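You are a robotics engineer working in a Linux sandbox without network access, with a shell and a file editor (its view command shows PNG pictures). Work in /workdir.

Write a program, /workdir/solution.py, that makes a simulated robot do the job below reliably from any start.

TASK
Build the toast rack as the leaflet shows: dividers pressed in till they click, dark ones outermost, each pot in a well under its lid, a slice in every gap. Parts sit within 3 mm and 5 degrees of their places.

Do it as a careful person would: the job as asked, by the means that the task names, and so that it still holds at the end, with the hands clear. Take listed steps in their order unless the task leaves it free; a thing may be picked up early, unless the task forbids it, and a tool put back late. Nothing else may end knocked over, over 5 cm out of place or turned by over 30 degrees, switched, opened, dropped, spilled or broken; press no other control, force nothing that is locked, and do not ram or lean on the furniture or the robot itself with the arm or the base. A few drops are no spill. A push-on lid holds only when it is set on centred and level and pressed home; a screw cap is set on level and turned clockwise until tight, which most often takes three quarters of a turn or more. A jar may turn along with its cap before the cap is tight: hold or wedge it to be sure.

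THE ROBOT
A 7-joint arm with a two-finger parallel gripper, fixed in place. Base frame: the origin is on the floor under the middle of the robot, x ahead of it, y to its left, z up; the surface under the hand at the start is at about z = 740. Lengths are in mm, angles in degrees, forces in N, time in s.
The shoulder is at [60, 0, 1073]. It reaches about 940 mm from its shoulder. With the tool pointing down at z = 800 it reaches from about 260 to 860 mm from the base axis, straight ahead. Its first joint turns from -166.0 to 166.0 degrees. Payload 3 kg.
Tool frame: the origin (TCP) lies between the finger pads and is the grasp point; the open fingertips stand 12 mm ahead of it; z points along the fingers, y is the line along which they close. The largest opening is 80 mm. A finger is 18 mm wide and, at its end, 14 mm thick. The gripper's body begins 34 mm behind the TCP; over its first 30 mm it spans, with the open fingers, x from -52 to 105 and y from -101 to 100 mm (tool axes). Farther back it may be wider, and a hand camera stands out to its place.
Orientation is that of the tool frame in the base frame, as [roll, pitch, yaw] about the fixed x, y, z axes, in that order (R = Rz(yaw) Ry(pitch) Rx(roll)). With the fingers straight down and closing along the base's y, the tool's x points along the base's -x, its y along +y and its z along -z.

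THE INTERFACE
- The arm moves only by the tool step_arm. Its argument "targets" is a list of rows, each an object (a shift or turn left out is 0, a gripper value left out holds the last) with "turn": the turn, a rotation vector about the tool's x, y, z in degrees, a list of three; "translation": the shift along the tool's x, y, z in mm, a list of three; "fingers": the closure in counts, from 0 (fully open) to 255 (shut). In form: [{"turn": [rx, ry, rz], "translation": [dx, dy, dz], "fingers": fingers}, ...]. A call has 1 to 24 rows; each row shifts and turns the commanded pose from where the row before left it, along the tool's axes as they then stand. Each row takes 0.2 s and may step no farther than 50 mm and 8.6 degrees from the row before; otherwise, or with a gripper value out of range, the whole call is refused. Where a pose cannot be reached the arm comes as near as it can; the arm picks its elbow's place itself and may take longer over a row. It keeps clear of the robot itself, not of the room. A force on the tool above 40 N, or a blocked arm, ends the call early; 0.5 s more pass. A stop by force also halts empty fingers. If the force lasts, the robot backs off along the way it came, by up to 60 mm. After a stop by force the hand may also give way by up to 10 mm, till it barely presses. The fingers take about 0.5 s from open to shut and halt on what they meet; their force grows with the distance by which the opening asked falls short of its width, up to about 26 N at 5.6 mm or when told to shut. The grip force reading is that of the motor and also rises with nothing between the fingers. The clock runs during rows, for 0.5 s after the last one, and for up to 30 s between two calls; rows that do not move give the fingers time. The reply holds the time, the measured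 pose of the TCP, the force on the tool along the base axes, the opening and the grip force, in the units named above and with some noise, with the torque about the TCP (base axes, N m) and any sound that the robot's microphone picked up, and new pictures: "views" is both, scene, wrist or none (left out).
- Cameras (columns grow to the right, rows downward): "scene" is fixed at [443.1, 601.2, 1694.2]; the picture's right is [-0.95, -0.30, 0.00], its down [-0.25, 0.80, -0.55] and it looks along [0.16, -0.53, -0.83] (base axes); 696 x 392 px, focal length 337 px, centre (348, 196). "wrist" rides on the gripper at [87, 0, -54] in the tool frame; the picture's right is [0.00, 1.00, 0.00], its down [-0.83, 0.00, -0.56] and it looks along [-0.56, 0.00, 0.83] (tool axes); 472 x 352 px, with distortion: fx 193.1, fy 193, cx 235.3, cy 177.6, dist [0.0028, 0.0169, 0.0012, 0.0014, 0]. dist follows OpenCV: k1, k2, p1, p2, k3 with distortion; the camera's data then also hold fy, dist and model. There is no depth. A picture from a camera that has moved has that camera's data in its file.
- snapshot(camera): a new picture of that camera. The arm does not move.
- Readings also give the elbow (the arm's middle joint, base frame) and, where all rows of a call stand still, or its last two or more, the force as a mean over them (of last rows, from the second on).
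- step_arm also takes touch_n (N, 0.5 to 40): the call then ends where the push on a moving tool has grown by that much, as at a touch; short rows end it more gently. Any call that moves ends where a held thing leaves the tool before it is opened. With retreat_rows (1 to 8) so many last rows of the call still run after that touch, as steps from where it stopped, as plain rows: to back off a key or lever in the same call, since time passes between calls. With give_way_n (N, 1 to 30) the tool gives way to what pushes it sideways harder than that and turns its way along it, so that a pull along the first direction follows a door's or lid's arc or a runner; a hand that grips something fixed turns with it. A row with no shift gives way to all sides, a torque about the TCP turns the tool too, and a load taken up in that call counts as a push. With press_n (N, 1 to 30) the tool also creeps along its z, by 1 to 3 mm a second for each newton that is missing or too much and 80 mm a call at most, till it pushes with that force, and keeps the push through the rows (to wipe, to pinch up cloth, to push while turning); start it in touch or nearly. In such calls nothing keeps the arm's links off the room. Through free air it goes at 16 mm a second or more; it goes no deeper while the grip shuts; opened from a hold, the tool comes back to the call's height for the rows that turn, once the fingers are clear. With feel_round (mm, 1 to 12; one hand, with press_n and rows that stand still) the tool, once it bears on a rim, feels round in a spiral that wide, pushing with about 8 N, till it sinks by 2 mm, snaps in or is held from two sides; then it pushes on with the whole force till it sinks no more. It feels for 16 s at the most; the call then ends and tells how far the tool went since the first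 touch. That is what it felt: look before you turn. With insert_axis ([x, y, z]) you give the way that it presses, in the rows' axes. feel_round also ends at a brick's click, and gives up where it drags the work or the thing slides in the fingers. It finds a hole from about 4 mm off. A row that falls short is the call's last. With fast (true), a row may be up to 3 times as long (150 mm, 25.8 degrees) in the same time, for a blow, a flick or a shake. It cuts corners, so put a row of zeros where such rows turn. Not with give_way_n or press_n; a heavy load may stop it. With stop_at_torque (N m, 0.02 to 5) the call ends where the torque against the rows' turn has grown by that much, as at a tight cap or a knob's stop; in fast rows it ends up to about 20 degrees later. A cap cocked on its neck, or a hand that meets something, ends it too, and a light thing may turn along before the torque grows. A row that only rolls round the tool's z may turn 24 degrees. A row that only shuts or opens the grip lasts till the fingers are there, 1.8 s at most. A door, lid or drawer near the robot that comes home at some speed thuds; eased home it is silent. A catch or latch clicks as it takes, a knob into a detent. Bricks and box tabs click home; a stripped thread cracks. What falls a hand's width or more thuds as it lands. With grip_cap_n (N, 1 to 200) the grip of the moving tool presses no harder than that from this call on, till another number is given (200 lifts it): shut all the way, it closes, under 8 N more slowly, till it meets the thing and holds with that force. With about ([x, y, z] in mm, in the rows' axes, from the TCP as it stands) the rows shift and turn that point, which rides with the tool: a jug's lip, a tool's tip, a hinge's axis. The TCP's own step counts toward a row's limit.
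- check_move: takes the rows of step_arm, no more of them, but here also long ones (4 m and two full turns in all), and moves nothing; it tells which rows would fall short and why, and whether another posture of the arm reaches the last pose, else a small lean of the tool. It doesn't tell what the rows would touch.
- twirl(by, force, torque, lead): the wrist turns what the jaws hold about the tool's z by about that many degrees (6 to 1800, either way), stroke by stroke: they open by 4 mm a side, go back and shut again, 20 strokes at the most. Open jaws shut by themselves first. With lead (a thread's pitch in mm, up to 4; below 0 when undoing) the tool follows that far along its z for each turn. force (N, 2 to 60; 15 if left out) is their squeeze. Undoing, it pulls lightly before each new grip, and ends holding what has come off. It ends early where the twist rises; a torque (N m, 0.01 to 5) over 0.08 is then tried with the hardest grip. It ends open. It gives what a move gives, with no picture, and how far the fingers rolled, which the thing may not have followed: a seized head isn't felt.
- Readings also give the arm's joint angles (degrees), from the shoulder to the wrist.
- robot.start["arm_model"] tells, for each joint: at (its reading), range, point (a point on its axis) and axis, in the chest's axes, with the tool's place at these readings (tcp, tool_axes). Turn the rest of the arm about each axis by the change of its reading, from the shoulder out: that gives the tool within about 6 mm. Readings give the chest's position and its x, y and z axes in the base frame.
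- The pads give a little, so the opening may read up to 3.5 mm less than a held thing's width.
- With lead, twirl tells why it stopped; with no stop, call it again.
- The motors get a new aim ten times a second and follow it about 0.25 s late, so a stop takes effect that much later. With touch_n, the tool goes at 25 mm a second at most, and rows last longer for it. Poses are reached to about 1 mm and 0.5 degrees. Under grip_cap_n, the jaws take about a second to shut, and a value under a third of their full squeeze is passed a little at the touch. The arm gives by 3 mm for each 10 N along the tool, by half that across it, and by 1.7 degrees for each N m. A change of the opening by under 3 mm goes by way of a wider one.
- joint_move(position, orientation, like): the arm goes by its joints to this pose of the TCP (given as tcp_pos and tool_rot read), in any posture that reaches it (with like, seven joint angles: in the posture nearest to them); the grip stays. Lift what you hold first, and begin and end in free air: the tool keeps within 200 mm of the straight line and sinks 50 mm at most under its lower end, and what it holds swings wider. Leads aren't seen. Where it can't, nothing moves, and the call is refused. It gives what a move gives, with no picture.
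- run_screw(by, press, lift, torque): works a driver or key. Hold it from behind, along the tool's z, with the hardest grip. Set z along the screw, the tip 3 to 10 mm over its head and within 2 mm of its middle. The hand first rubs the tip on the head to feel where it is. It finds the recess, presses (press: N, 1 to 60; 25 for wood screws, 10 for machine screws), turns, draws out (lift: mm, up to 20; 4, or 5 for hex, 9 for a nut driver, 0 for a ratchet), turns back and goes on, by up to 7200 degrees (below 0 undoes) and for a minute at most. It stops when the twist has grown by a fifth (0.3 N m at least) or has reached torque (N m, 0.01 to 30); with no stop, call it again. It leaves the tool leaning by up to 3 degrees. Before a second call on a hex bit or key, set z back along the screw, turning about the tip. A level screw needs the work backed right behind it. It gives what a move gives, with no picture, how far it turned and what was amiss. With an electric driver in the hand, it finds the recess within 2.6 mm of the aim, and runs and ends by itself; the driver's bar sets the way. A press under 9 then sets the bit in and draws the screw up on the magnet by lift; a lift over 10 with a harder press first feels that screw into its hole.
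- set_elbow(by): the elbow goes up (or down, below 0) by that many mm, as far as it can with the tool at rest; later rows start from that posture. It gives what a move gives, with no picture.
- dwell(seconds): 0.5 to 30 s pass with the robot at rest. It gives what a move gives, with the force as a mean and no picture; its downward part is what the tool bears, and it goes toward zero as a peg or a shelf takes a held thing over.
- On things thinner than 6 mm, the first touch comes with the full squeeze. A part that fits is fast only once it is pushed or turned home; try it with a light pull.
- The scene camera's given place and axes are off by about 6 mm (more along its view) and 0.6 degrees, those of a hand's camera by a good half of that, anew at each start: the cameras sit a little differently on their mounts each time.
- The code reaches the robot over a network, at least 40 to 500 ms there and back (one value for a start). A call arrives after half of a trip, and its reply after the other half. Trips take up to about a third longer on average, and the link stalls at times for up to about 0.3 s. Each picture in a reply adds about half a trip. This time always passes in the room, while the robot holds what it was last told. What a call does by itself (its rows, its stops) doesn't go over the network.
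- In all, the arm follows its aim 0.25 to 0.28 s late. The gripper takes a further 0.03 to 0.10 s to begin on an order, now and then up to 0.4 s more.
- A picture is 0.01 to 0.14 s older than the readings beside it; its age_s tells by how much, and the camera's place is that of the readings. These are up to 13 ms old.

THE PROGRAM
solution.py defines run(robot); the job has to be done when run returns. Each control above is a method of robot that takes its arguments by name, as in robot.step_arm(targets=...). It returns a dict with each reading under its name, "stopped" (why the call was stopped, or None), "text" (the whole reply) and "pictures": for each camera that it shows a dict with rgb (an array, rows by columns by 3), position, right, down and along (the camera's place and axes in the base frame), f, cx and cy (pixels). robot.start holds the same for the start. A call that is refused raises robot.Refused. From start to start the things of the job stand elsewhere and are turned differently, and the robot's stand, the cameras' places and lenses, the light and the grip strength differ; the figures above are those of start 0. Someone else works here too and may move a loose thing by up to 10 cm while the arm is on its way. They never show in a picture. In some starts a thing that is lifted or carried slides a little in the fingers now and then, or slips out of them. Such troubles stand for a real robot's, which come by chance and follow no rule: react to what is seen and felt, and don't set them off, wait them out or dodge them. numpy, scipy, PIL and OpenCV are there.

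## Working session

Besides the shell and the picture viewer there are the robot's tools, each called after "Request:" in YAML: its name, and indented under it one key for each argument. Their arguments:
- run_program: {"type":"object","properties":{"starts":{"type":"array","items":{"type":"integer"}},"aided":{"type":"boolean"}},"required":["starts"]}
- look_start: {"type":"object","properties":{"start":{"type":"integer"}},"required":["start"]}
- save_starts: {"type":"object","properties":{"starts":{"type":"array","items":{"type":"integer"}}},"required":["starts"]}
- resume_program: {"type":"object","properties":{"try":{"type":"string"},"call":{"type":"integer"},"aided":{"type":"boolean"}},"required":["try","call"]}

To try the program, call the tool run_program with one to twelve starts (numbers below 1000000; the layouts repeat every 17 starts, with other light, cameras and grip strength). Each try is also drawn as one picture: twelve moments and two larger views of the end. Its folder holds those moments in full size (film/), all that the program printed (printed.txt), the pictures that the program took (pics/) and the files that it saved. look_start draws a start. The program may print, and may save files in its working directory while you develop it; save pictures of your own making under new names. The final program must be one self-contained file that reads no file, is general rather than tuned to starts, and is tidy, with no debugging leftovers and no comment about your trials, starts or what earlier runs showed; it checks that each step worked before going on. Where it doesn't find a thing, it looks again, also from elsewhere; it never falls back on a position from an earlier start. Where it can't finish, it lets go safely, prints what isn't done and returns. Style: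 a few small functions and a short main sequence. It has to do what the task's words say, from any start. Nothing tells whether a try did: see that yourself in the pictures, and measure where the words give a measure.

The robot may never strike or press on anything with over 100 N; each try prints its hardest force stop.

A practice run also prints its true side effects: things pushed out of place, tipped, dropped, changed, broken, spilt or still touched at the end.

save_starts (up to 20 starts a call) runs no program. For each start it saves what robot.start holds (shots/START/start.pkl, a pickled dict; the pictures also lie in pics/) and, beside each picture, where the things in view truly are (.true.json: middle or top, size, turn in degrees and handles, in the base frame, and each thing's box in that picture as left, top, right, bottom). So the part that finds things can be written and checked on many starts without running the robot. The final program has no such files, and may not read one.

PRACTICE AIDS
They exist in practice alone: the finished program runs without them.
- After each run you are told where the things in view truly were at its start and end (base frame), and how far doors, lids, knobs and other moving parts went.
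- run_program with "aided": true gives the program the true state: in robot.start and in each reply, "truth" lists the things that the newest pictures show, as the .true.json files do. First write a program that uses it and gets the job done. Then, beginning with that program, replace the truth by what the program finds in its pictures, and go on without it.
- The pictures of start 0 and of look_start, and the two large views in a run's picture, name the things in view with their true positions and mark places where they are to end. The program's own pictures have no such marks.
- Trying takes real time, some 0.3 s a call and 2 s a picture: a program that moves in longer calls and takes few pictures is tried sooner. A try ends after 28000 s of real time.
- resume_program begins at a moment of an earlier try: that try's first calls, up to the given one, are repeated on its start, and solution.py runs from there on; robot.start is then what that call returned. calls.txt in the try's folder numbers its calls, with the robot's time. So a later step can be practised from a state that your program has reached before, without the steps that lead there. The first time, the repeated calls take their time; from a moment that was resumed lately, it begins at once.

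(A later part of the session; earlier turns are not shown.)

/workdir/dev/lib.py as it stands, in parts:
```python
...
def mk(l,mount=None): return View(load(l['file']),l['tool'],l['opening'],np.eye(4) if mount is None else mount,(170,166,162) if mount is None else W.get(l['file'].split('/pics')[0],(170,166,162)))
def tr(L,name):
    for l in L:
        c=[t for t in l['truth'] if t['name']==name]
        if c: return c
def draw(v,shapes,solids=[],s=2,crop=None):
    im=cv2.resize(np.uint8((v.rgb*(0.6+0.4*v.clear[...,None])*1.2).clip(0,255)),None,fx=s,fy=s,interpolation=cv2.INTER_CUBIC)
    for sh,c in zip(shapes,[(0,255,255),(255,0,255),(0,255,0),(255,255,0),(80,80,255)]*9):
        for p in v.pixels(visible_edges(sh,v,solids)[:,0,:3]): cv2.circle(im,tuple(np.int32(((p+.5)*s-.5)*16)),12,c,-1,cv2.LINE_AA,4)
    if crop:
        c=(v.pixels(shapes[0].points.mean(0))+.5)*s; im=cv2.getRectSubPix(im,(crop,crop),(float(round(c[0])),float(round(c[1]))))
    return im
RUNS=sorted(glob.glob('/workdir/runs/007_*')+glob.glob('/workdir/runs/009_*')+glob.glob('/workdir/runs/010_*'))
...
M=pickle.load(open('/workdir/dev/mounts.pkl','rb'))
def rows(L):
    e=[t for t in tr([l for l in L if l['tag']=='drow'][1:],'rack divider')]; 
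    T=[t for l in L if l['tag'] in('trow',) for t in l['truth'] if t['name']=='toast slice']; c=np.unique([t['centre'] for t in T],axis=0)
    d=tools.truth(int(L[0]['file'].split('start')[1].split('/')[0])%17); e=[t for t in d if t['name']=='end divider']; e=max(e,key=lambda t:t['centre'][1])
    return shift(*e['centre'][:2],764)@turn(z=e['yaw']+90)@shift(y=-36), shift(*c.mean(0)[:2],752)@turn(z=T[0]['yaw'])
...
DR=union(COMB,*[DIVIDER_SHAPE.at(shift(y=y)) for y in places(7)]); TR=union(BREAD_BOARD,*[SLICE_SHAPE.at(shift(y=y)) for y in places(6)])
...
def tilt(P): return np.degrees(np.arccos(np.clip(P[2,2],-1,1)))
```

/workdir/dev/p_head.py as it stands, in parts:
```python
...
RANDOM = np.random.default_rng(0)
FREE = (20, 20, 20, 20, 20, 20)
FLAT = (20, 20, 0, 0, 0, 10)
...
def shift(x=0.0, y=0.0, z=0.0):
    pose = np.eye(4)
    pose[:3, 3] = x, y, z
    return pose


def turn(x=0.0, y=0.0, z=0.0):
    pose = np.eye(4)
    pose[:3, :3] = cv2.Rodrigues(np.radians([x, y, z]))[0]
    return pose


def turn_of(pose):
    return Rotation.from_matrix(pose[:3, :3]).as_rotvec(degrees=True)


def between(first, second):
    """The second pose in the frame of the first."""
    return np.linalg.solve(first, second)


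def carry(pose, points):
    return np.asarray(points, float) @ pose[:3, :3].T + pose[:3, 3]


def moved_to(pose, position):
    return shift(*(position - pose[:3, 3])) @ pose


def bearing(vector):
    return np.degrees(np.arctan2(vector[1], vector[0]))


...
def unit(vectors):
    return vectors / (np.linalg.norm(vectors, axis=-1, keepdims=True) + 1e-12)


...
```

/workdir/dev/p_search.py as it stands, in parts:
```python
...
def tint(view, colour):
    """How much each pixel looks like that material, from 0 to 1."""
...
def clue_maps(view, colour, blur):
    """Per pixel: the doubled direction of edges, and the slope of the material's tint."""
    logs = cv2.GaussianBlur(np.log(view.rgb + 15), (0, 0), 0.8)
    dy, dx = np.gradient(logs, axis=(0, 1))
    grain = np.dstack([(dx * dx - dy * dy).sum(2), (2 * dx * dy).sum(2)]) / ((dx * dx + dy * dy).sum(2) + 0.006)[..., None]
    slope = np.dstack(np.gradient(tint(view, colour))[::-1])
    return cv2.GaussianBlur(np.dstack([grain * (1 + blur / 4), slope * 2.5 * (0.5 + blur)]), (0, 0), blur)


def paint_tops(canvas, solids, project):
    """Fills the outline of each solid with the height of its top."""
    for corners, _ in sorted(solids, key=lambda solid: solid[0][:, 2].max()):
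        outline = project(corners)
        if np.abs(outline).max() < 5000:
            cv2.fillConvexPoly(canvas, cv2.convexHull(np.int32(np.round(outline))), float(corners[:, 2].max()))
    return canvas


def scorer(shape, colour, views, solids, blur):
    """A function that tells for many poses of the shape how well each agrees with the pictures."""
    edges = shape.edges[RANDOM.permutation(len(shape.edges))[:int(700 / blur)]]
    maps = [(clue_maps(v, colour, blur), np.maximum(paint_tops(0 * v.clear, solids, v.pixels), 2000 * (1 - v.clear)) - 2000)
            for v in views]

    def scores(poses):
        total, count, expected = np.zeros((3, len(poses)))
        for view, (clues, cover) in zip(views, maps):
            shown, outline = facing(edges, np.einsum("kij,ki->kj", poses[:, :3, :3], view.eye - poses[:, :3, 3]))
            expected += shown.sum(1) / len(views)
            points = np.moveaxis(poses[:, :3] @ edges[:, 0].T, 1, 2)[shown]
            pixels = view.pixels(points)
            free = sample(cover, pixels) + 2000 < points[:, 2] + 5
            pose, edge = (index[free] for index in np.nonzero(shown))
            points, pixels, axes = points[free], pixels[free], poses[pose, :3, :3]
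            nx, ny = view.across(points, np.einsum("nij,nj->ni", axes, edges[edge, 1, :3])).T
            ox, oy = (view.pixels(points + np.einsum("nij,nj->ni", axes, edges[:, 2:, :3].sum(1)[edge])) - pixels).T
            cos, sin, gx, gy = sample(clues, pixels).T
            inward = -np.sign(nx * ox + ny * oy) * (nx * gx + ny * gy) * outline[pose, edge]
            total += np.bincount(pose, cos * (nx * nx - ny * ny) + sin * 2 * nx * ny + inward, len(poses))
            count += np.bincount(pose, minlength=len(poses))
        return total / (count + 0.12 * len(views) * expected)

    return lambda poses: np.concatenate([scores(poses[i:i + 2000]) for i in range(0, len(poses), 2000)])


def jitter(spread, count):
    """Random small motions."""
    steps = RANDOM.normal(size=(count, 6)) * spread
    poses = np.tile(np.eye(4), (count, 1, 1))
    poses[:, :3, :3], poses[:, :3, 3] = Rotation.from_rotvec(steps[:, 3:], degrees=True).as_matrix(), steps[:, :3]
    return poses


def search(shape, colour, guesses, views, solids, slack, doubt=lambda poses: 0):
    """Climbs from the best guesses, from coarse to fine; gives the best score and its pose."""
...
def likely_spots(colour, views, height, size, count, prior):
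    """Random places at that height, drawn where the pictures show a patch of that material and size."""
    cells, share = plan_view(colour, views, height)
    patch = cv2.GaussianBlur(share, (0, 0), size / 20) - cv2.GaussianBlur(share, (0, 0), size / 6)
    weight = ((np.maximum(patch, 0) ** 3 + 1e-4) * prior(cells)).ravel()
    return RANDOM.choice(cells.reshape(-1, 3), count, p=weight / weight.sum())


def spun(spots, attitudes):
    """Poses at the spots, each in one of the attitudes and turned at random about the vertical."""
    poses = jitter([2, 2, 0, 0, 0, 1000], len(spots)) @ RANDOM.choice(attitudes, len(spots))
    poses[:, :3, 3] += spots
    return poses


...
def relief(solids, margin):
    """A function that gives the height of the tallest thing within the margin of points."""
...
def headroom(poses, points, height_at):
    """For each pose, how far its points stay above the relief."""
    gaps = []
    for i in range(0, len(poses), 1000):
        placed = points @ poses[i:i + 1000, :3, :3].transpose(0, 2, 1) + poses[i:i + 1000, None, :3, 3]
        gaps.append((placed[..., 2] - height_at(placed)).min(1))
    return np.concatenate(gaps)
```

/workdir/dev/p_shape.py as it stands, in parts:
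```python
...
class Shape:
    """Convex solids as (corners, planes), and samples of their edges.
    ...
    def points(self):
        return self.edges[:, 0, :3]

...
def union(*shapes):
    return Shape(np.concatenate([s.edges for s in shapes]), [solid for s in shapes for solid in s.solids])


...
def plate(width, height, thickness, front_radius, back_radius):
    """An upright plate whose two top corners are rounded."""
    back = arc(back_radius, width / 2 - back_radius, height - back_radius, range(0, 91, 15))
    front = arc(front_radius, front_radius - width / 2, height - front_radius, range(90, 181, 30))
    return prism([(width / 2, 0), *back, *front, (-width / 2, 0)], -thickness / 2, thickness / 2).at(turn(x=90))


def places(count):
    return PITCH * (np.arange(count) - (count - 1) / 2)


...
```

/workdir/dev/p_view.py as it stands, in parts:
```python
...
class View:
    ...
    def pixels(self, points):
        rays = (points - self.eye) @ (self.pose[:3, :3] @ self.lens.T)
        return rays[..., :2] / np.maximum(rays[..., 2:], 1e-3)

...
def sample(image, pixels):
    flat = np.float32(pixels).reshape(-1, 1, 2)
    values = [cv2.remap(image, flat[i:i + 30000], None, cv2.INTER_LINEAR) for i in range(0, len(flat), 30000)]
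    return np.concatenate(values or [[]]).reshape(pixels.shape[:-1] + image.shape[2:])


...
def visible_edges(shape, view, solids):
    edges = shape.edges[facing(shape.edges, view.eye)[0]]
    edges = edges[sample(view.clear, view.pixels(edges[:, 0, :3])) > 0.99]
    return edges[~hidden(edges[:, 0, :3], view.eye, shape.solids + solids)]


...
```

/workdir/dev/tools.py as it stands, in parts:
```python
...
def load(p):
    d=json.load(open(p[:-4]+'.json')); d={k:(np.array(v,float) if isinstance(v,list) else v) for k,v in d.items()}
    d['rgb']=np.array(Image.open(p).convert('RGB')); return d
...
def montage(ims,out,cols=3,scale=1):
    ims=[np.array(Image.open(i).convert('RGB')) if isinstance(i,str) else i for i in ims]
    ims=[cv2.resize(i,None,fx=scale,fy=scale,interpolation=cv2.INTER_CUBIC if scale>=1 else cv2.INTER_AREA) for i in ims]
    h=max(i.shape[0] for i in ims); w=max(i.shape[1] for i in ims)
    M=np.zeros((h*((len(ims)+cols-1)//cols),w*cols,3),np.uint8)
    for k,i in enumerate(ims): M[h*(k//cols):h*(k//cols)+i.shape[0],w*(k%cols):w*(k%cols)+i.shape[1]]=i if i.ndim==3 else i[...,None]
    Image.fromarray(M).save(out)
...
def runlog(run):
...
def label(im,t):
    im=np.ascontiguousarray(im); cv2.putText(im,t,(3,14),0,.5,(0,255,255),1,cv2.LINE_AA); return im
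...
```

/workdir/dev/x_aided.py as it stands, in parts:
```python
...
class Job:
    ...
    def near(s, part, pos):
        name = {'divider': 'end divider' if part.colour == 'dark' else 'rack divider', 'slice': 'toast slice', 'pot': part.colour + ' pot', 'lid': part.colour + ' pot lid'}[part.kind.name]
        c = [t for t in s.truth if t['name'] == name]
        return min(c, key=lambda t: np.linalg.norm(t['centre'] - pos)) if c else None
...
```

```bash
cd /workdir/dev; cat > t4.py <<'E'
from lib import *
import sys
def loose(sh,col,V,solids,att,near,n,size):
    mid=shift(*-sh.middle); lo,hi,sk=relief(solids,-3),relief(solids,3),sh.skin
    A=np.array([j@a@mid for a in att for j in list(jitter([0,0,0,18,18,0],60))+[np.eye(4)]*40])
    g=spun(likely_spots(col,V,762,size,n,lambda c:np.exp(-(np.linalg.norm(c[...,:2]-near[:2],axis=-1)/140)**4)),A)
    g[:,2,3]-=headroom(g,sk,lo)
    def doubt(P): return 0.015*(np.maximum(-headroom(P,sk,lo),headroom(P,sk,lambda p:np.minimum(hi(p),766)))-2).clip(0,25)
    return search(sh,col,g,V,solids,FREE,doubt)
ims=[]; k=0
for r in RUNS:
    L=runlog(r); Q,m=M[r]; lost=[i for i,l in enumerate(L) if 'lost' in l['tag'] and 'lost' not in L[i-1]['tag']]
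    for i in lost:
        k+=1
        if k%2!=int(sys.argv[1]): continue
        d,t=rows(L); S=[l for l in L[i:i+3] if 'lost' in l['tag']]; V=[mk(l,m) for l in S]; tags=[l['tag'] for l in L[:i]]; tag=L[i]['tag']
        solids=BASE.at(Q).solids+COMB.at(d).solids+TR.at(t).solids
        for n,(a,b) in enumerate(zip((-3,-2,0,2,3,-1,1),(-2,-1,0,1,2,-3,3))):
            nm='divider'+('light' if n<5 else 'dark')+str(n)
            if nm+':placed' in tags: solids+=DIVIDER_SHAPE.at(Q@shift(y=36*b)).solids
            elif nm+':gripped' not in tags: solids+=DIVIDER_SHAPE.at(d@shift(y=36*a)).solids
        col=[c for c in('light','dark','jam','honey') if c in tag][0]
        sh,att,n,size,name=(DIVIDER_SHAPE,[turn(x=90),turn(x=-90)]*4+[np.eye(4)],30000,80,'end divider' if col=='dark' else 'rack divider') if 'div' in tag else (POT_SHAPE,[np.eye(4),turn(y=90),turn(y=180)],6000,50,col+' pot') if 'pot' in tag else (LID_SHAPE,[np.eye(4),turn(y=140),turn(y=180)],6000,50,col+' pot lid')
        t0=time.time(); s,P=loose(sh,col,V,solids,att,S[0]['drop'][:3,3],n,size); c=carry(P,sh.middle)
        T=[x for l in S for x in l['truth'] if x['name']==name]; T=min(T,key=lambda x:np.linalg.norm(x['centre']-c)) if T else None
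        print(r[14:],tag,'%.2f'%s,c.round(),round(tilt(P)),T and((c-T['centre']).round(),T['tilt']),'from drop',round(np.linalg.norm(c[:2]-S[0]['drop'][:2,3])),round(time.time()-t0))
        v=max(V,key=lambda v:len(visible_edges(sh.at(P),v,solids))); ims.append(label(draw(v,[sh.at(P)],solids,3,380),r[14:]+' %.2f'%s))
pickle.dump(ims,open('/tmp/i'+sys.argv[1],'wb'))
E
cat > par.sh <<'E'
export OMP_NUM_THREADS=1 OPENBLAS_NUM_THREADS=1; rm -f /tmp/i0 /tmp/i1; python3 $1 0 > /tmp/o0 2>&1 & python3 $1 1 > /tmp/o1 2>&1; wait; cat /tmp/o0 /tmp/o1
[ -f /tmp/i0 ] && python3 -c "
from tools import *
montage(pickle.load(open('/tmp/i0','rb'))+pickle.load(open('/tmp/i1','rb')),'../pics/b.png',${2:-6},${3:-.8})"; true
E
sh par.sh t4.py
```

```text
Traceback (most recent call last):
  File "/workdir/dev/t4.py", line 24, in <module>
    t0=time.time(); s,P=loose(sh,col,V,solids,att,S[0]['drop'][:3,3],n,size); c=carry(P,sh.middle)
                                                  ~~~~^^^^^^^^
KeyError: 'drop'
Traceback (most recent call last):
  File "/workdir/dev/t4.py", line 24, in <module>
    t0=time.time(); s,P=loose(sh,col,V,solids,att,S[0]['drop'][:3,3],n,size); c=carry(P,sh.middle)
                                                  ~~~~^^^^^^^^
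KeyError: 'drop'
```

View /workdir/pics/b.png

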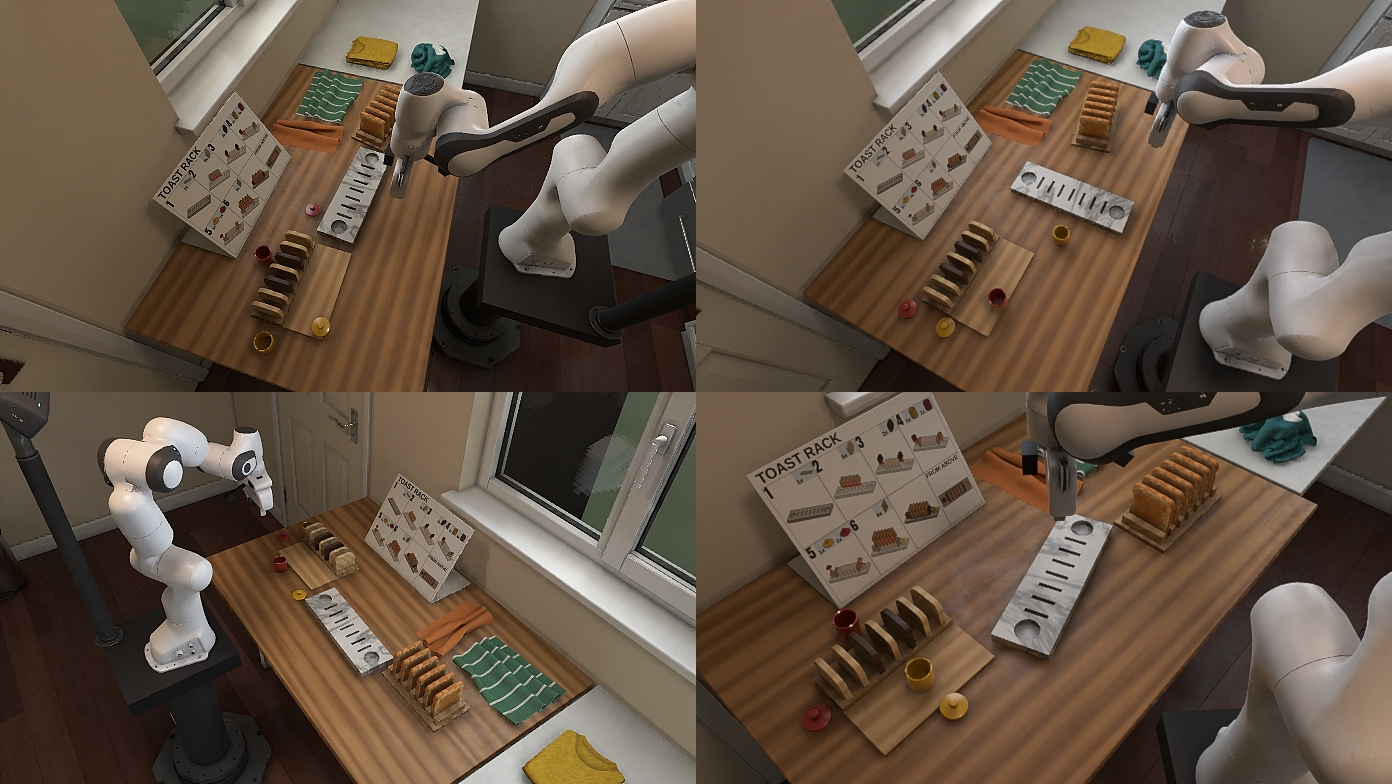

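```bash
cd /workdir/dev; sed -i "s/S\[0\]\['drop'\]/L[i-1]['tool']/g" t4.py; sh par.sh t4.py
```

```text
007_start16 potjam0:lost 0.92 [ 766. -279.  774.] 149 (array([-6., -2., 10.]), 90) from drop 178 1
007_start2 dividerdark6:lost 0.69 [524. -94. 806.] 34 (array([-76.,  41.,  15.]), 0) from drop 181 3
007_start4 dividerlight3:lost 0.60 [ 539. -178.  809.] 25 (array([-14.,   6.,  18.]), 0) from drop 86 3
007_start4 dividerdark6:lost 0.43 [ 635. -101.  791.] 35 (array([154.,  84.,   0.]), 0) from drop 96 3
007_start5 dividerlight2:lost 0.57 [586. -96. 809.] 14 (array([ -4., -20.,  18.]), 0) from drop 110 3
007_start5 lidjam0:lost 0.68 [612. 107. 784.] 173 (array([212., -84.,  29.]), 135) from drop 153 1
010_start4 dividerlight1:lost 1.04 [725.  32. 765.] 117 (array([ 1., -1., -1.]), 116) from drop 59 4
010_start5 dividerlight2:lost 0.80 [594. -35. 779.] 72 (array([ 1., -2., -2.]), 68) from drop 6 4
007_start11 lidhoney0:lost 0.43 [706. 232. 775.] 107 (array([ 9296., -3157., 60778.]), 102) from drop 105 1
007_start2 dividerlight4:lost 0.63 [607. 401. 765.] 99 (array([-0., -1., -2.]), 97) from drop 69 5
007_start4 dividerlight2:lost 0.56 [766. 188. 774.] 90 (array([ 4., 12., -8.]), 65) from drop 81 5
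007_start4 dividerlight3:lost 0.54 [770. 264. 807.] 32 (array([ 4., 12., 18.]), 21) from drop 16 5
007_start4 pothoney0:lost 0.78 [518.  16. 764.] 92 (array([ 0.,  1., -0.]), 90) from drop 119 1
007_start5 potjam0:lost 1.07 [508. 421. 762.] 165 (array([ 3.,  4., -2.]), 0) from drop 91 1
010_start11 pothoney0:lost 1.24 [823. 110. 763.] 91 (array([ 0.,  0., -1.]), 90) from drop 35 1
010_start4 potjam0:lost 1.16 [674.  78. 775.] 172 (array([-1., -0.,  1.]), 0) from drop 94 1
```

View /workdir/pics/b.png

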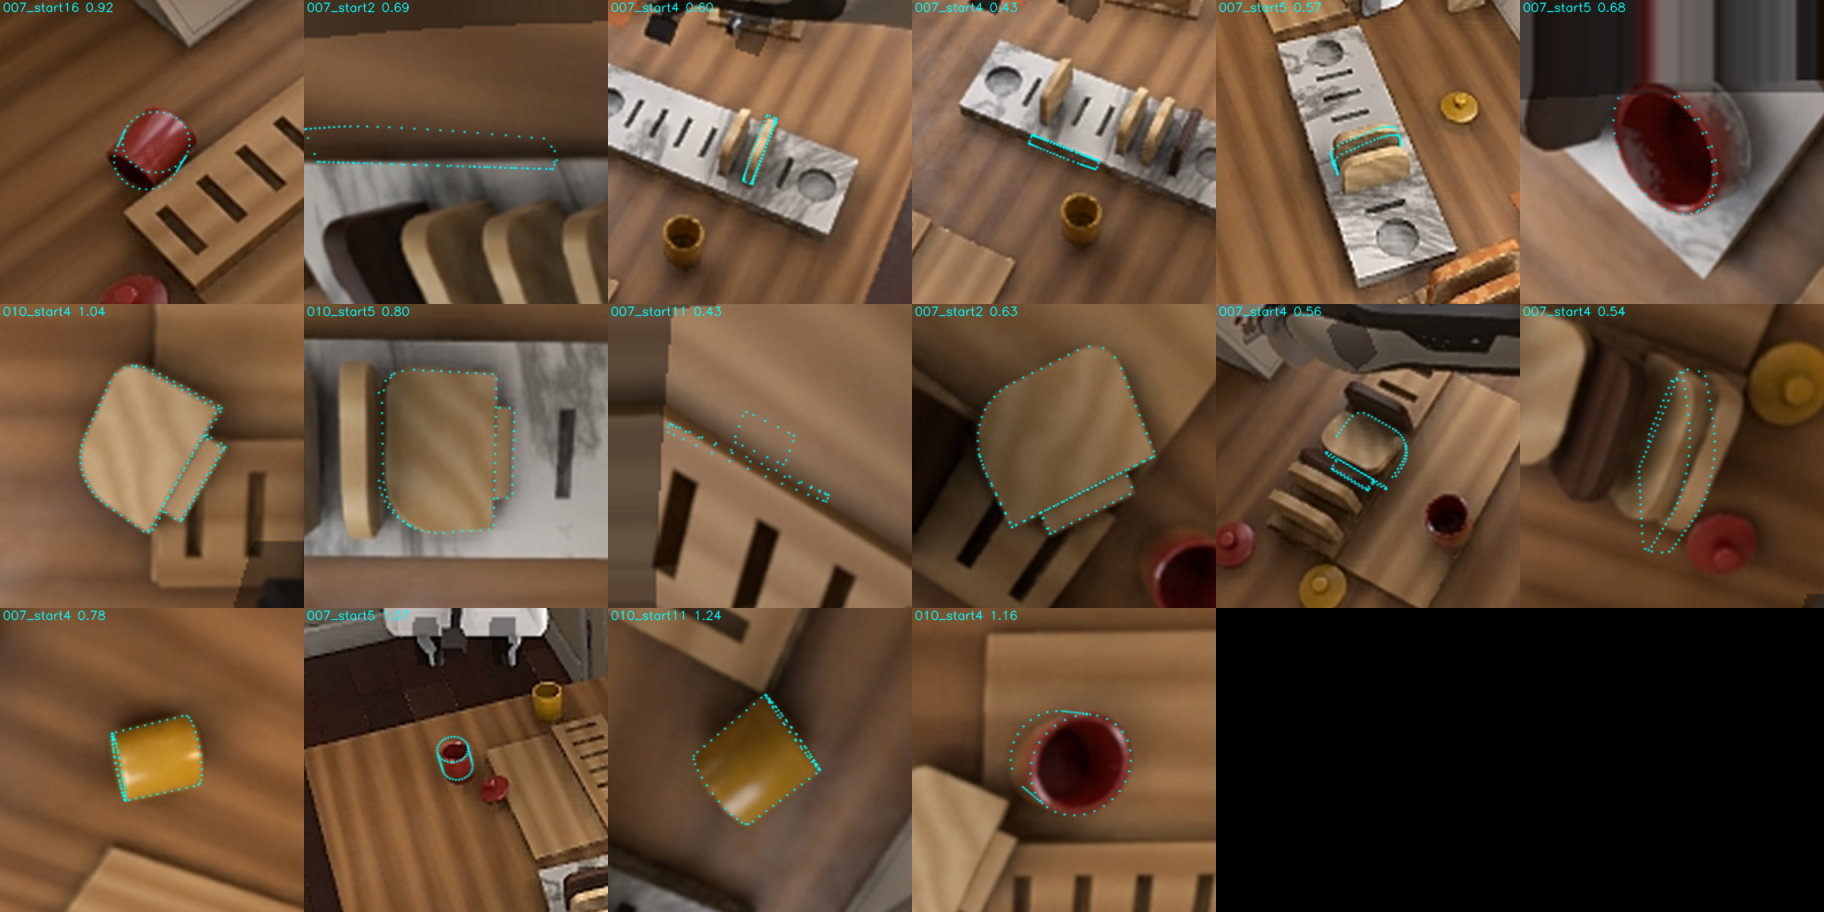

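```bash
cd /workdir/dev; python3 - <<'E'
s=open('p_search.py').read()
s=s.replace('''    """Per pixel: the doubled direction of edges, and the slope of the material's tint."""''','''    """Per pixel: the doubled direction of edges, the slope of the material's tint, and the tint."""''')
s=s.replace('''    slope = np.dstack(np.gradient(tint(view, colour))[::-1])
    return cv2.GaussianBlur(np.dstack([grain * (1 + blur / 4), slope * 2.5 * (0.5 + blur)]), (0, 0), blur)''','''    material = tint(view, colour)
    slope = np.dstack(np.gradient(material)[::-1])
    return cv2.GaussianBlur(np.dstack([grain * (1 + blur / 4), slope * 2.5 * (0.5 + blur)]), (0, 0), blur), material''')
a=s.index('def paint_tops'); b=s.index('def scorer')
s=s[:a]+'''def skyline(view, solids):
    """Per pixel: how far below the camera things still show, for the fingers and the solids in the way."""
    depth = 1000 * view.clear
    for corners, _ in sorted(solids, key=lambda solid: solid[0][:, 2].max()):
        outline = view.pixels(corners)
        if np.abs(outline).max() < 5000:
            cv2.fillConvexPoly(depth, cv2.convexHull(np.int32(outline + 0.5)), view.eye[2] - corners[:, 2].max() + 5)
    return cv2.erode(depth * view.clear, np.ones((3, 3)))


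'''+s[b:]
s=s.replace('''    maps = [(clue_maps(v, colour, blur), np.maximum(paint_tops(0 * v.clear, solids, v.pixels), 2000 * (1 - v.clear)) - 2000)
            for v in views]''','''    maps = [(*clue_maps(view, colour, blur), skyline(view, solids)) for view in views]''')
s=s.replace("(clues, cover) in","(clues, material, depth) in").replace("free = sample(cover, pixels) + 2000 < points[:, 2] + 5","free = sample(depth, np.round(pixels)) > abs(view.eye[2] - points[:, 2])")
s=s.replace('''            total += np.bincount(pose, cos * (nx * nx - ny * ny) + sin * 2 * nx * ny + inward, len(poses))''','''            filled = sample(material, 0.7 * pixels + 0.3 * view.pixels(poses[:, :3] @ middle)[pose]) - 1
            total += np.bincount(pose, cos * (nx * nx - ny * ny) + sin * 2 * nx * ny + inward + 0.5 * filled, len(poses))''')
s=s.replace("    edges = shape.edges[RANDOM","    middle = np.append(shape.middle, 1)\n    edges = shape.edges[RANDOM")
open('p_search.py','w').write(s)
E
cat > t5.py <<'E'
from lib import *
import sys
np.set_printoptions(suppress=True,linewidth=200)
R={}
for r in (RUNS[:1]+RUNS[3:5]+RUNS[6:7]+RUNS[10:13]+RUNS[15:20])[int(sys.argv[1])::2]:
    L=runlog(r); Q,m=M[r]; d,t=rows(L)
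    d=fit(DR,d,[mk(l,m) for l in L if l['tag']=='drow'],[],FLAT,(3,2,2)); t=fit(TR,t,[mk(l,m) for l in L if l['tag']=='trow'],[],FLAT,(3,2,2))
    Wd={f"divider{'light' if n<5 else 'dark'}{n}":[DIVIDER_SHAPE,'light' if n<5 else 'dark',d@shift(y=36*a),Q@shift(y=36*b)] for n,(a,b) in enumerate(zip((-3,-2,0,2,3,-1,1),(-2,-1,0,1,2,-3,3)))}
    for n in range(6): Wd[f'slice{n}']=[SLICE_SHAPE,'toast',t@shift(y=36*(2.5-n)),Q@shift(y=36*(n-2.5))]
    for c,sg in(('jam',1),('honey',-1)):
        Wd[f'pot{c}0']=[POT_SHAPE,c,shift(),Q@shift(0,151*sg,-14)]; Wd[f'lid{c}0']=[LID_SHAPE,c,shift(),Q@shift(0,151*sg,27)]
    for i,l in enumerate(L):
        if ':' not in l['tag']: continue
        n,ph=l['tag'].split(':'); sh,col,P,G=Wd[n]; key=n[:-1]+':'+ph
        if ph in('look','lost','gripped') or l['opening']<5: continue
        so=BASE.at(Q).solids+COMB.at(d).solids+BREAD_BOARD.at(t).solids+[s for k,w in Wd.items() if k!=n for s in w[0].at(w[2]).solids]
        v=mk(l,m); rd=n[:3] in('pot','lid')
        if ph=='hover':
            if 'held' not in L[i+1]: continue
            if rd: P=L[i+1]['tool']@L[i+1]['held']
            Wd[n][2]=P; Wd[n+'']=Wd[n]; held=between(L[i+1]['tool'],P); held[1,3]=0
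            sl=(4,4,0,0,0,0 if rd else 2)
        if ph=='held': P=l['tool']@held; Wd[n][2]=G if rd or P[:3,0]@G[:3,0]>0 else G@turn(z=180)
        if ph=='placed': sl=(4,4,0,0,0,0 if rd else 2)
        if ph=='held':
            F=fit(sh.at(held),l['tool'],[v],so,(1,.3,5,.3,2,.3),(6,4,3,2,2))@held; B=fit(BASE,Q,[v],so[1:]+sh.at(F).solids,FLAT,(4,2,2))
            P2=P if not rd else moved_to(turn(z=bearing(l['tool'][:3,0])),P[:3,3]); e=between(P2,F@between(P,P2))
            so=so+sh.at(F).solids
            R.setdefault('base:'+n[:3],[]).append([scorer(BASE,'white',[v],so[1:],1)(B[None])[0],*between(G,B@between(Q,G))[:3,3],*turn_of(between(Q,B))[1:]]); so=so[:-len(sh.solids)]
            if np.abs(e[:3,3]).max()>2.2:
                c=carry(P,sh.middle); T=min(l['truth'],key=lambda x:np.linalg.norm(x.get('centre',0)-c)); print(r[14:],n,'fit',(carry(F,sh.middle)-c).round(1),turn_of(e)[1].round(1),'true',(T['centre']-c).round(1),T['tilt'])
        else: F=fit(sh,P,[v],so,sl,(4,3,2,2)); e=between(P,F)
        R.setdefault(key,[]).append([scorer(sh,col,[v],so,1)(F[None])[0],*e[:3,3],*turn_of(e)[1:]])
pickle.dump(R,open('/tmp/r'+sys.argv[1],'wb'))
E
sh par.sh t5.py | cut -c1-150 | head -50; python3 -c "
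import pickle,numpy as np
np.set_printoptions(suppress=True,linewidth=200)
a,b=[pickle.load(open('/tmp/r%d'%i,'rb')) for i in(0,1)]
for k in sorted(a,key=lambda k:k.split(':')[::-1]):
    x=np.array(a[k]+b[k]); print(k.ljust(20),len(x),'score',np.percentile(x[:,0],[0,10,50]).round(2),'med',np.median(x[:,1:],0).round(1),'p90',np.percentile(abs(x[:,1:]),90,axis=0).round(1))"
```

```text
007_start1 slice0 fit [ 0.5 -0.6 -4. ] -1.0 true [-0.2 -0.2  1.1] 90
007_start1 slice1 fit [ 1.2 -2.2 -2. ] -2.0 true [-0.5 -0.3  0.9] 90
007_start1 slice2 fit [ 0.4 -1.  -4.2] -0.5 true [-0.1  0.6  0.8] 90
007_start1 slice3 fit [ 1.3 -2.5 -2.1] -2.1 true [0.  0.4 1.6] 90
007_start1 slice4 fit [ 0.6 -0.6 -4.2] -0.6 true [ 0.9 -0.1  1.1] 90
007_start1 slice5 fit [ 0.3 -1.5 -2.8] -1.0 true [ 0.2 -0.6  1.7] 89
007_start16 slice1 fit [ 1.6 -0.6 -0.7] -1.2 true [-0.1  0.3  1.9] 90
007_start16 slice2 fit [ 1.1 -0.6 -2.6] -0.8 true [-0.4  0.2  1.4] 90
007_start16 slice3 fit [ 1.4 -0.8 -3.3] -0.9 true [-1.   0.2  1.5] 90
007_start16 slice4 fit [ 1.4 -0.7 -1.2] -1.2 true [-0.7  0.3  1.6] 90
007_start16 slice5 fit [ 0.8 -0.9 -2.5] -0.9 true [-0.7  0.4  1. ] 90
007_start7 slice0 fit [ 2.  -0.9 -1. ] -1.1 true [-0.2  0.1  1.7] 90
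007_start7 slice2 fit [ 2.4 -0.7 -1.2] -2.0 true [-0.6 -0.8  1.7] 90
007_start7 slice3 fit [ 2.1 -1.  -0.9] -1.5 true [-1.2  0.4  0.9] 90
007_start7 slice4 fit [ 2.2 -1.  -1.1] -2.1 true [-0.2 -0.2  1.3] 90
007_start7 slice5 fit [ 1.9 -0.9 -1.7] -1.5 true [ 0.  -0.3  1.9] 90
009_start2 slice1 fit [ 1.8  0.1 -1.1] -1.2 true [1.1 0.4 1.4] 90
010_start14 slice1 fit [ 1.5  0.7 -0.9] -1.3 true [-0.3 -0.6  1.3] 90
010_start14 slice2 fit [ 1.2  1.  -0.7] -1.2 true [0.1 0.1 1.7] 90
010_start14 slice3 fit [ 1.  1. -1.] -1.1 true [-0.2  0.1  1.4] 90
010_start14 slice4 fit [ 1.4  1.  -1.1] -1.3 true [ 0.3 -0.3  1.3] 90
010_start16 slice0 fit [ 1.  -0.3 -2.5] -0.8 true [-0.9  0.5  1.5] 90
010_start16 slice1 fit [ 0.8 -0.6 -2.4] -0.8 true [-1.1  0.8  1.7] 90
010_start16 slice4 fit [ 1.3 -0.9 -1.8] -1.2 true [ 0.  -0.   2.2] 90
010_start16 slice5 fit [ 1.6 -0.6 -2.3] -1.0 true [0.  0.7 1.3] 90
007_start12 slice1 fit [ 1.7  0.1 -0.6] -1.5 true [ 0.4 -0.5  1.5] 90
007_start12 slice3 fit [ 2.7 -0.1 -1.5] -2.4 true [0.1 0.1 1.1] 90
007_start12 slice4 fit [ 0.1 -0.2  3.5] -0.1 true [0.4 0.1 1.5] 90
007_start9 slice3 fit [ 1.8 -2.3 -1.3] -2.1 true [-0.6  0.3  1.3] 90
007_start9 slice5 fit [ 0.9 -1.4 -0.8] -1.3 true [-0.7  0.5  0.9] 90
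010_start13 dividerlight2 fit [-0.5 -0.7  2.3] 0.6 true [0.1 0.1 0.6] 0
010_start13 slice2 fit [ 1.5  0.6 -2.3] -1.1 true [0.6 0.7 0.9] 90
010_start13 slice4 fit [ 2.   0.7 -2.6] -1.4 true [2.2 0.4 1.5] 90
010_start15 slice5 fit [ 2.  -0.  -0.3] -1.6 true [-0.2 -0.8  0.8] 90
010_start17 slice0 fit [ 1.4 -0.4 -2.4] -0.6 true [0.8 0.2 0.8] 90
010_start17 slice1 fit [ 1.5 -0.3 -0.7] -1.1 true [ 0.9 -0.1  1.6] 90
010_start17 slice2 fit [ 1.7 -0.2 -1.8] -1.2 true [0.8 0.1 1.2] 90
010_start17 slice3 fit [ 1.5  0.  -1. ] -1.1 true [1.3 0.4 1.5] 90
base:div             84 score [0.57 0.7  0.87] med [-0.1 -0.2  0.   0.   0. ] p90 [0.8 0.8 0.  0.  0.2]
dividerdark:held     24 score [0.36 0.46 0.8 ] med [ 0.1  0.1  0.4 -0.2 -0. ] p90 [0.8 0.8 1.1 0.5 0.4]
dividerlight:held    60 score [0.27 0.33 0.45] med [ 0.   0.1  0.7 -0.1 -0. ] p90 [0.7 0.9 1.2 0.5 0.5]
lidhoney:held        12 score [0.11 0.4  0.58] med [ 0.1 -0.  -0.  -0.  -0. ] p90 [0.6 0.2 1.2 0.7 0. ]
lidjam:held          12 score [0.32 0.41 0.58] med [ 0.1 -0.  -0.4  0.3 -0. ] p90 [0.8 0.2 0.8 0.7 0. ]
pothoney:held        12 score [0.33 0.43 0.53] med [-1.2 -0.1 -0.1  0.6 -0. ] p90 [1.5 0.4 0.6 1.  0. ]
potjam:held          11 score [0.24 0.52 0.64] med [-0.8 -0.2  0.1  0.6  0. ] p90 [1.7 0.5 0.9 0.8 0. ]
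slice:held           72 score [0.09 0.19 0.31] med [ 2.  -0.1 -0.8 -0.8 -0. ] p90 [3.4 0.7 2.6 1.5 0.3]
dividerdark:hover    24 score [0.6  0.62 0.7 ] med [ 0.   0.4  0.   0.  -0.2] p90 [0.2 0.6 0.  0.  0.3]
dividerlight:hover   60 score [0.58 0.71 0.82] med [-0.1  0.   0.   0.  -0.4] p90 [1.3 0.3 0.  0.  0.8]
lidhoney:hover       12 score [0.78 0.89 1.  ] med [-0.  -0.5  0.  -0.   0. ] p90 [1.1 0.8 0.  0.  0. ]
lidjam:hover         12 score [1.06 1.07 1.12] med [-0.3  0.3  0.   0.   0. ] p90 [0.8 1.5 0.  0.  0. ]
pothoney:hover       12 score [0.84 0.87 0.95] med [ 0.  -0.2  0.   0.   0. ] p90 [0.8 1.2 0.  0.  0. ]
potjam:hover         12 score [0.73 0.76 0.85] med [ 0.  -0.5  0.   0.   0. ] p90 [1.1 1.2 0.  0.  0. ]
slice:hover          72 score [0.36 0.45 0.68] med [ 2.  0.  0.  0. -0.] p90 [2.5 0.3 0.  0.  0.3]
base:lid             24 score [0.56 0.64 0.82] med [-0.  -0.4  0.   0.  -0. ] p90 [1.4 0.9 0.  0.  0.1]
dividerdark:placed   24 score [0.72 0.79 0.9 ] med [-0.6  0.4  0.   0.  -0. ] p90 [1.  0.9 0.  0.  0.4]
dividerlight:placed  60 score [0.51 0.61 0.83] med [-0.1  0.1  0.   0.  -0.2] p90 [1.3 0.6 0.  0.  0.7]
lidhoney:placed      12 score [0.61 0.63 0.78] med [ 0.4 -0.7  0.   0.   0. ] p90 [2.2 1.6 0.  0.  0. ]
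lidjam:placed        12 score [-0.4   0.61  1.01] med [-0.4 -0.6  0.   0.   0. ] p90 [1.2 1.7 0.  0.  0. ]
pothoney:placed      12 score [0.21 0.44 0.81] med [-0.1 -0.3  0.   0.   0. ] p90 [1.4 1.8 0.  0.  0. ]
potjam:placed        11 score [0.56 0.66 0.97] med [ 0.5 -0.1  0.   0.   0. ] p90 [1.2 1.  0.  0.  0. ]
slice:placed         72 score [0.27 0.36 0.51] med [0.5 0.4 0.  0.  0.1] p90 [2.2 1.3 0.  0.  0.8]
base:pot             23 score [0.41 0.47 0.56] med [-0.1  0.   0.   0.  -0. ] p90 [1.4 3.6 0.  0.  0.1]
base:sli             72 score [0.33 0.64 0.83] med [-0.1 -0.4  0.   0.   0. ] p90 [1.4 0.9 0.  0.  0.2]
```

```bash
cd /workdir/dev; cat >> p_search.py <<'E'


def hollowness(pot_pose, views):
    """Positive where the pictures show an open mouth at the pot's top: darker than the rim round it."""
    evidence = []
    for view in views:
        if unit(view.eye - carry(pot_pose, [0, 0, 48])) @ pot_pose[:3, 2] > 0.3:
            rim, core = (view.pixels(carry(pot_pose, np.insert(arc(r), 2, 47.5, axis=1))) for r in (22.3, 17))
            clear = sample(view.clear, rim) > 0.99
            evidence += list(np.log((sample(view.rgb, rim)[clear, 0] + 5) / (sample(view.rgb, core)[clear, 0] + 5)))
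    return np.median(evidence) - 0.2 if evidence else 0.0
E
cat > t5.py <<'E'
from lib import *
import sys
np.set_printoptions(suppress=True,linewidth=200)
if sys.argv[1]=='0':
  R={}
  for r in RUNS:
    L=runlog(r); Q,m=M[r]
    for l in L:
        if l['tag'][:3] in('pot','lid') and ('placed' in l['tag'] or l['tag'][:3]=='pot' and 'look' in l['tag']):
            c='jam' if 'jam' in l['tag'] else 'honey'; T=tr([l],c+' pot')
            if T and T[0]['tilt']<3 and (l['tag'][0]=='p' or tr([l],c+' pot lid') and tr([l],c+' pot lid')[0]['centre'][2]==807):
                v=mk(l,m); P=shift(*T[0]['centre'])@shift(z=-24); P=fit(POT_SHAPE if l['tag'][0]=='p' else LID_SHAPE.at(shift(z=41)),P,[v],[],(3,3,0,0,0,0),(3,2)); R.setdefault(l['tag'],[]).append(hollowness(P,[v]))
  for k,x in R.items(): print(k,len(x),np.percentile(x,[0,10,50,90,100]).round(2))
else:
  C=[]
  for r in RUNS[:1]+RUNS[3:5]+RUNS[6:7]+RUNS[10:13]+RUNS[15:20]:
    L=runlog(r); Q,m=M[r]; d,t=rows(L)
    g=lambda tag:[l for l in L if l['tag']==tag]
    l=g('slice3:placed')[0]; T=min([x for x in l['truth'] if x['name']=='toast slice'],key=lambda x:np.linalg.norm(x['centre']-l['tool'][:3,3])); h=g('slice3:held')[0]
    C.append((t,[mk(l,m) for l in g('trow')],mk(g('slice3:hover')[0],m),mk(h,m),h['tool']@h['held'],mk(l,m),shift(*T['centre'][:2],766)@turn(z=bearing(-l['tool'][:3,0]))))
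  for w,h,rad in((101,102.5,16),(103,103,16),(104,104,16),(104,104,20),(104,104,12),(102,104,12),(102,103,10)):
    S=plate(w,h,15.8,rad,rad)
    for cut in(-1,30):
      S=Shape(S.edges[S.points[:,2]>cut],S.solids); T=union(BREAD_BOARD,*[S.at(shift(y=y)) for y in places(6)]); o=[]
      for t,V,v1,v2,H,v3,G in C:
        P=t@shift(y=-18); e=between(H,fit(S.at(shift(z=-95)),H@shift(z=95),[v2],[],(1,.3,5,.3,2,.3),(6,4,3,2,2))@shift(z=-95))
        o.append([between(t,fit(T,t,V,[],FLAT,(3,2,2)))[0,3],between(P,fit(S,P,[v1],BREAD_BOARD.at(t).solids,(4,4,0,0,0,2),(4,3,2,2)))[0,3],e[0,3],e[2,3],between(G,fit(S,G,[v3],[],(4,4,0,0,0,2),(4,3,2,2)))[0,3]])
      print(w,h,rad,cut,np.mean(o,0).round(1),np.std(o,0).round(1))
  pickle.dump([draw(c[2],[SLICE_SHAPE.at(c[0]@shift(y=-18))],s=4,crop=800)[:,300:500] for c in C[:4]]+[draw(c[3],[SLICE_SHAPE.at(c[4])],s=3,crop=800)[:,300:500] for c in C[:4]],open('/tmp/i0','wb')); pickle.dump([],open('/tmp/i1','wb'))
E
sh par.sh t5.py 8 1
```

```text
potjam0:look 44 [0.27 0.54 0.67 0.81 1.  ]
potjam0:placed 21 [0.17 0.26 0.34 0.45 0.47]
pothoney0:look 40 [0.31 0.45 0.56 0.68 0.74]
pothoney0:placed 19 [0.2  0.24 0.33 0.44 0.54]
lidjam0:placed 16 [-0.3  -0.25 -0.19 -0.17 -0.15]
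lidhoney0:placed 16 [-0.31 -0.26 -0.19 -0.17 -0.17]
101 102.5 16 -1 [ 0.1  1.6  2.6 -1.2  1.2] [0.6 1.  1.5 0.8 0.9]
101 102.5 16 30 [ 0.1  2.1  3.6 -1.3  0.6] [0.6 0.7 1.8 0.5 1.6]
103 103 16 -1 [ 0.4  1.5  3.2 -1.1  2.1] [0.5 1.6 1.  1.5 0.9]
103 103 16 30 [ 0.4  3.1  3.6 -1.2  1.5] [0.5 0.6 1.3 1.  1.3]
104 104 16 -1 [ 0.6  1.4  3.9 -1.   2.2] [0.4 1.6 1.4 1.9 0.8]
104 104 16 30 [ 0.6  3.6  3.8 -0.6  1.6] [0.5 0.7 2.5 1.7 1.3]
104 104 20 -1 [ 0.3  0.4  3.6 -1.4  1.8] [0.6 1.1 0.9 1.  0.9]
104 104 20 30 [ 0.3  2.5  3.8 -1.3  1.4] [0.6 1.4 1.7 0.7 1.6]
104 104 12 -1 [ 0.4  0.9  3.4 -1.5  1.1] [0.5 0.9 0.8 1.3 1.6]
104 104 12 30 [ 0.4  2.4  3.5 -1.4  0.6] [0.5 1.2 2.4 1.7 1.4]
102 104 12 -1 [ 0.3  2.1  2.6 -1.2  1.4] [0.6 1.3 0.8 1.5 0.9]
102 104 12 30 [ 0.2  2.5  3.4 -0.9  0.7] [0.6 0.7 2.5 1.3 1. ]
102 103 10 -1 [ 0.3  2.2  2.4 -0.5  1.4] [0.6 1.3 1.  1.5 0.9]
102 103 10 30 [ 0.2  2.6  3.4 -0.8  0.9] [0.6 0.7 2.3 1.8 1.1]
```

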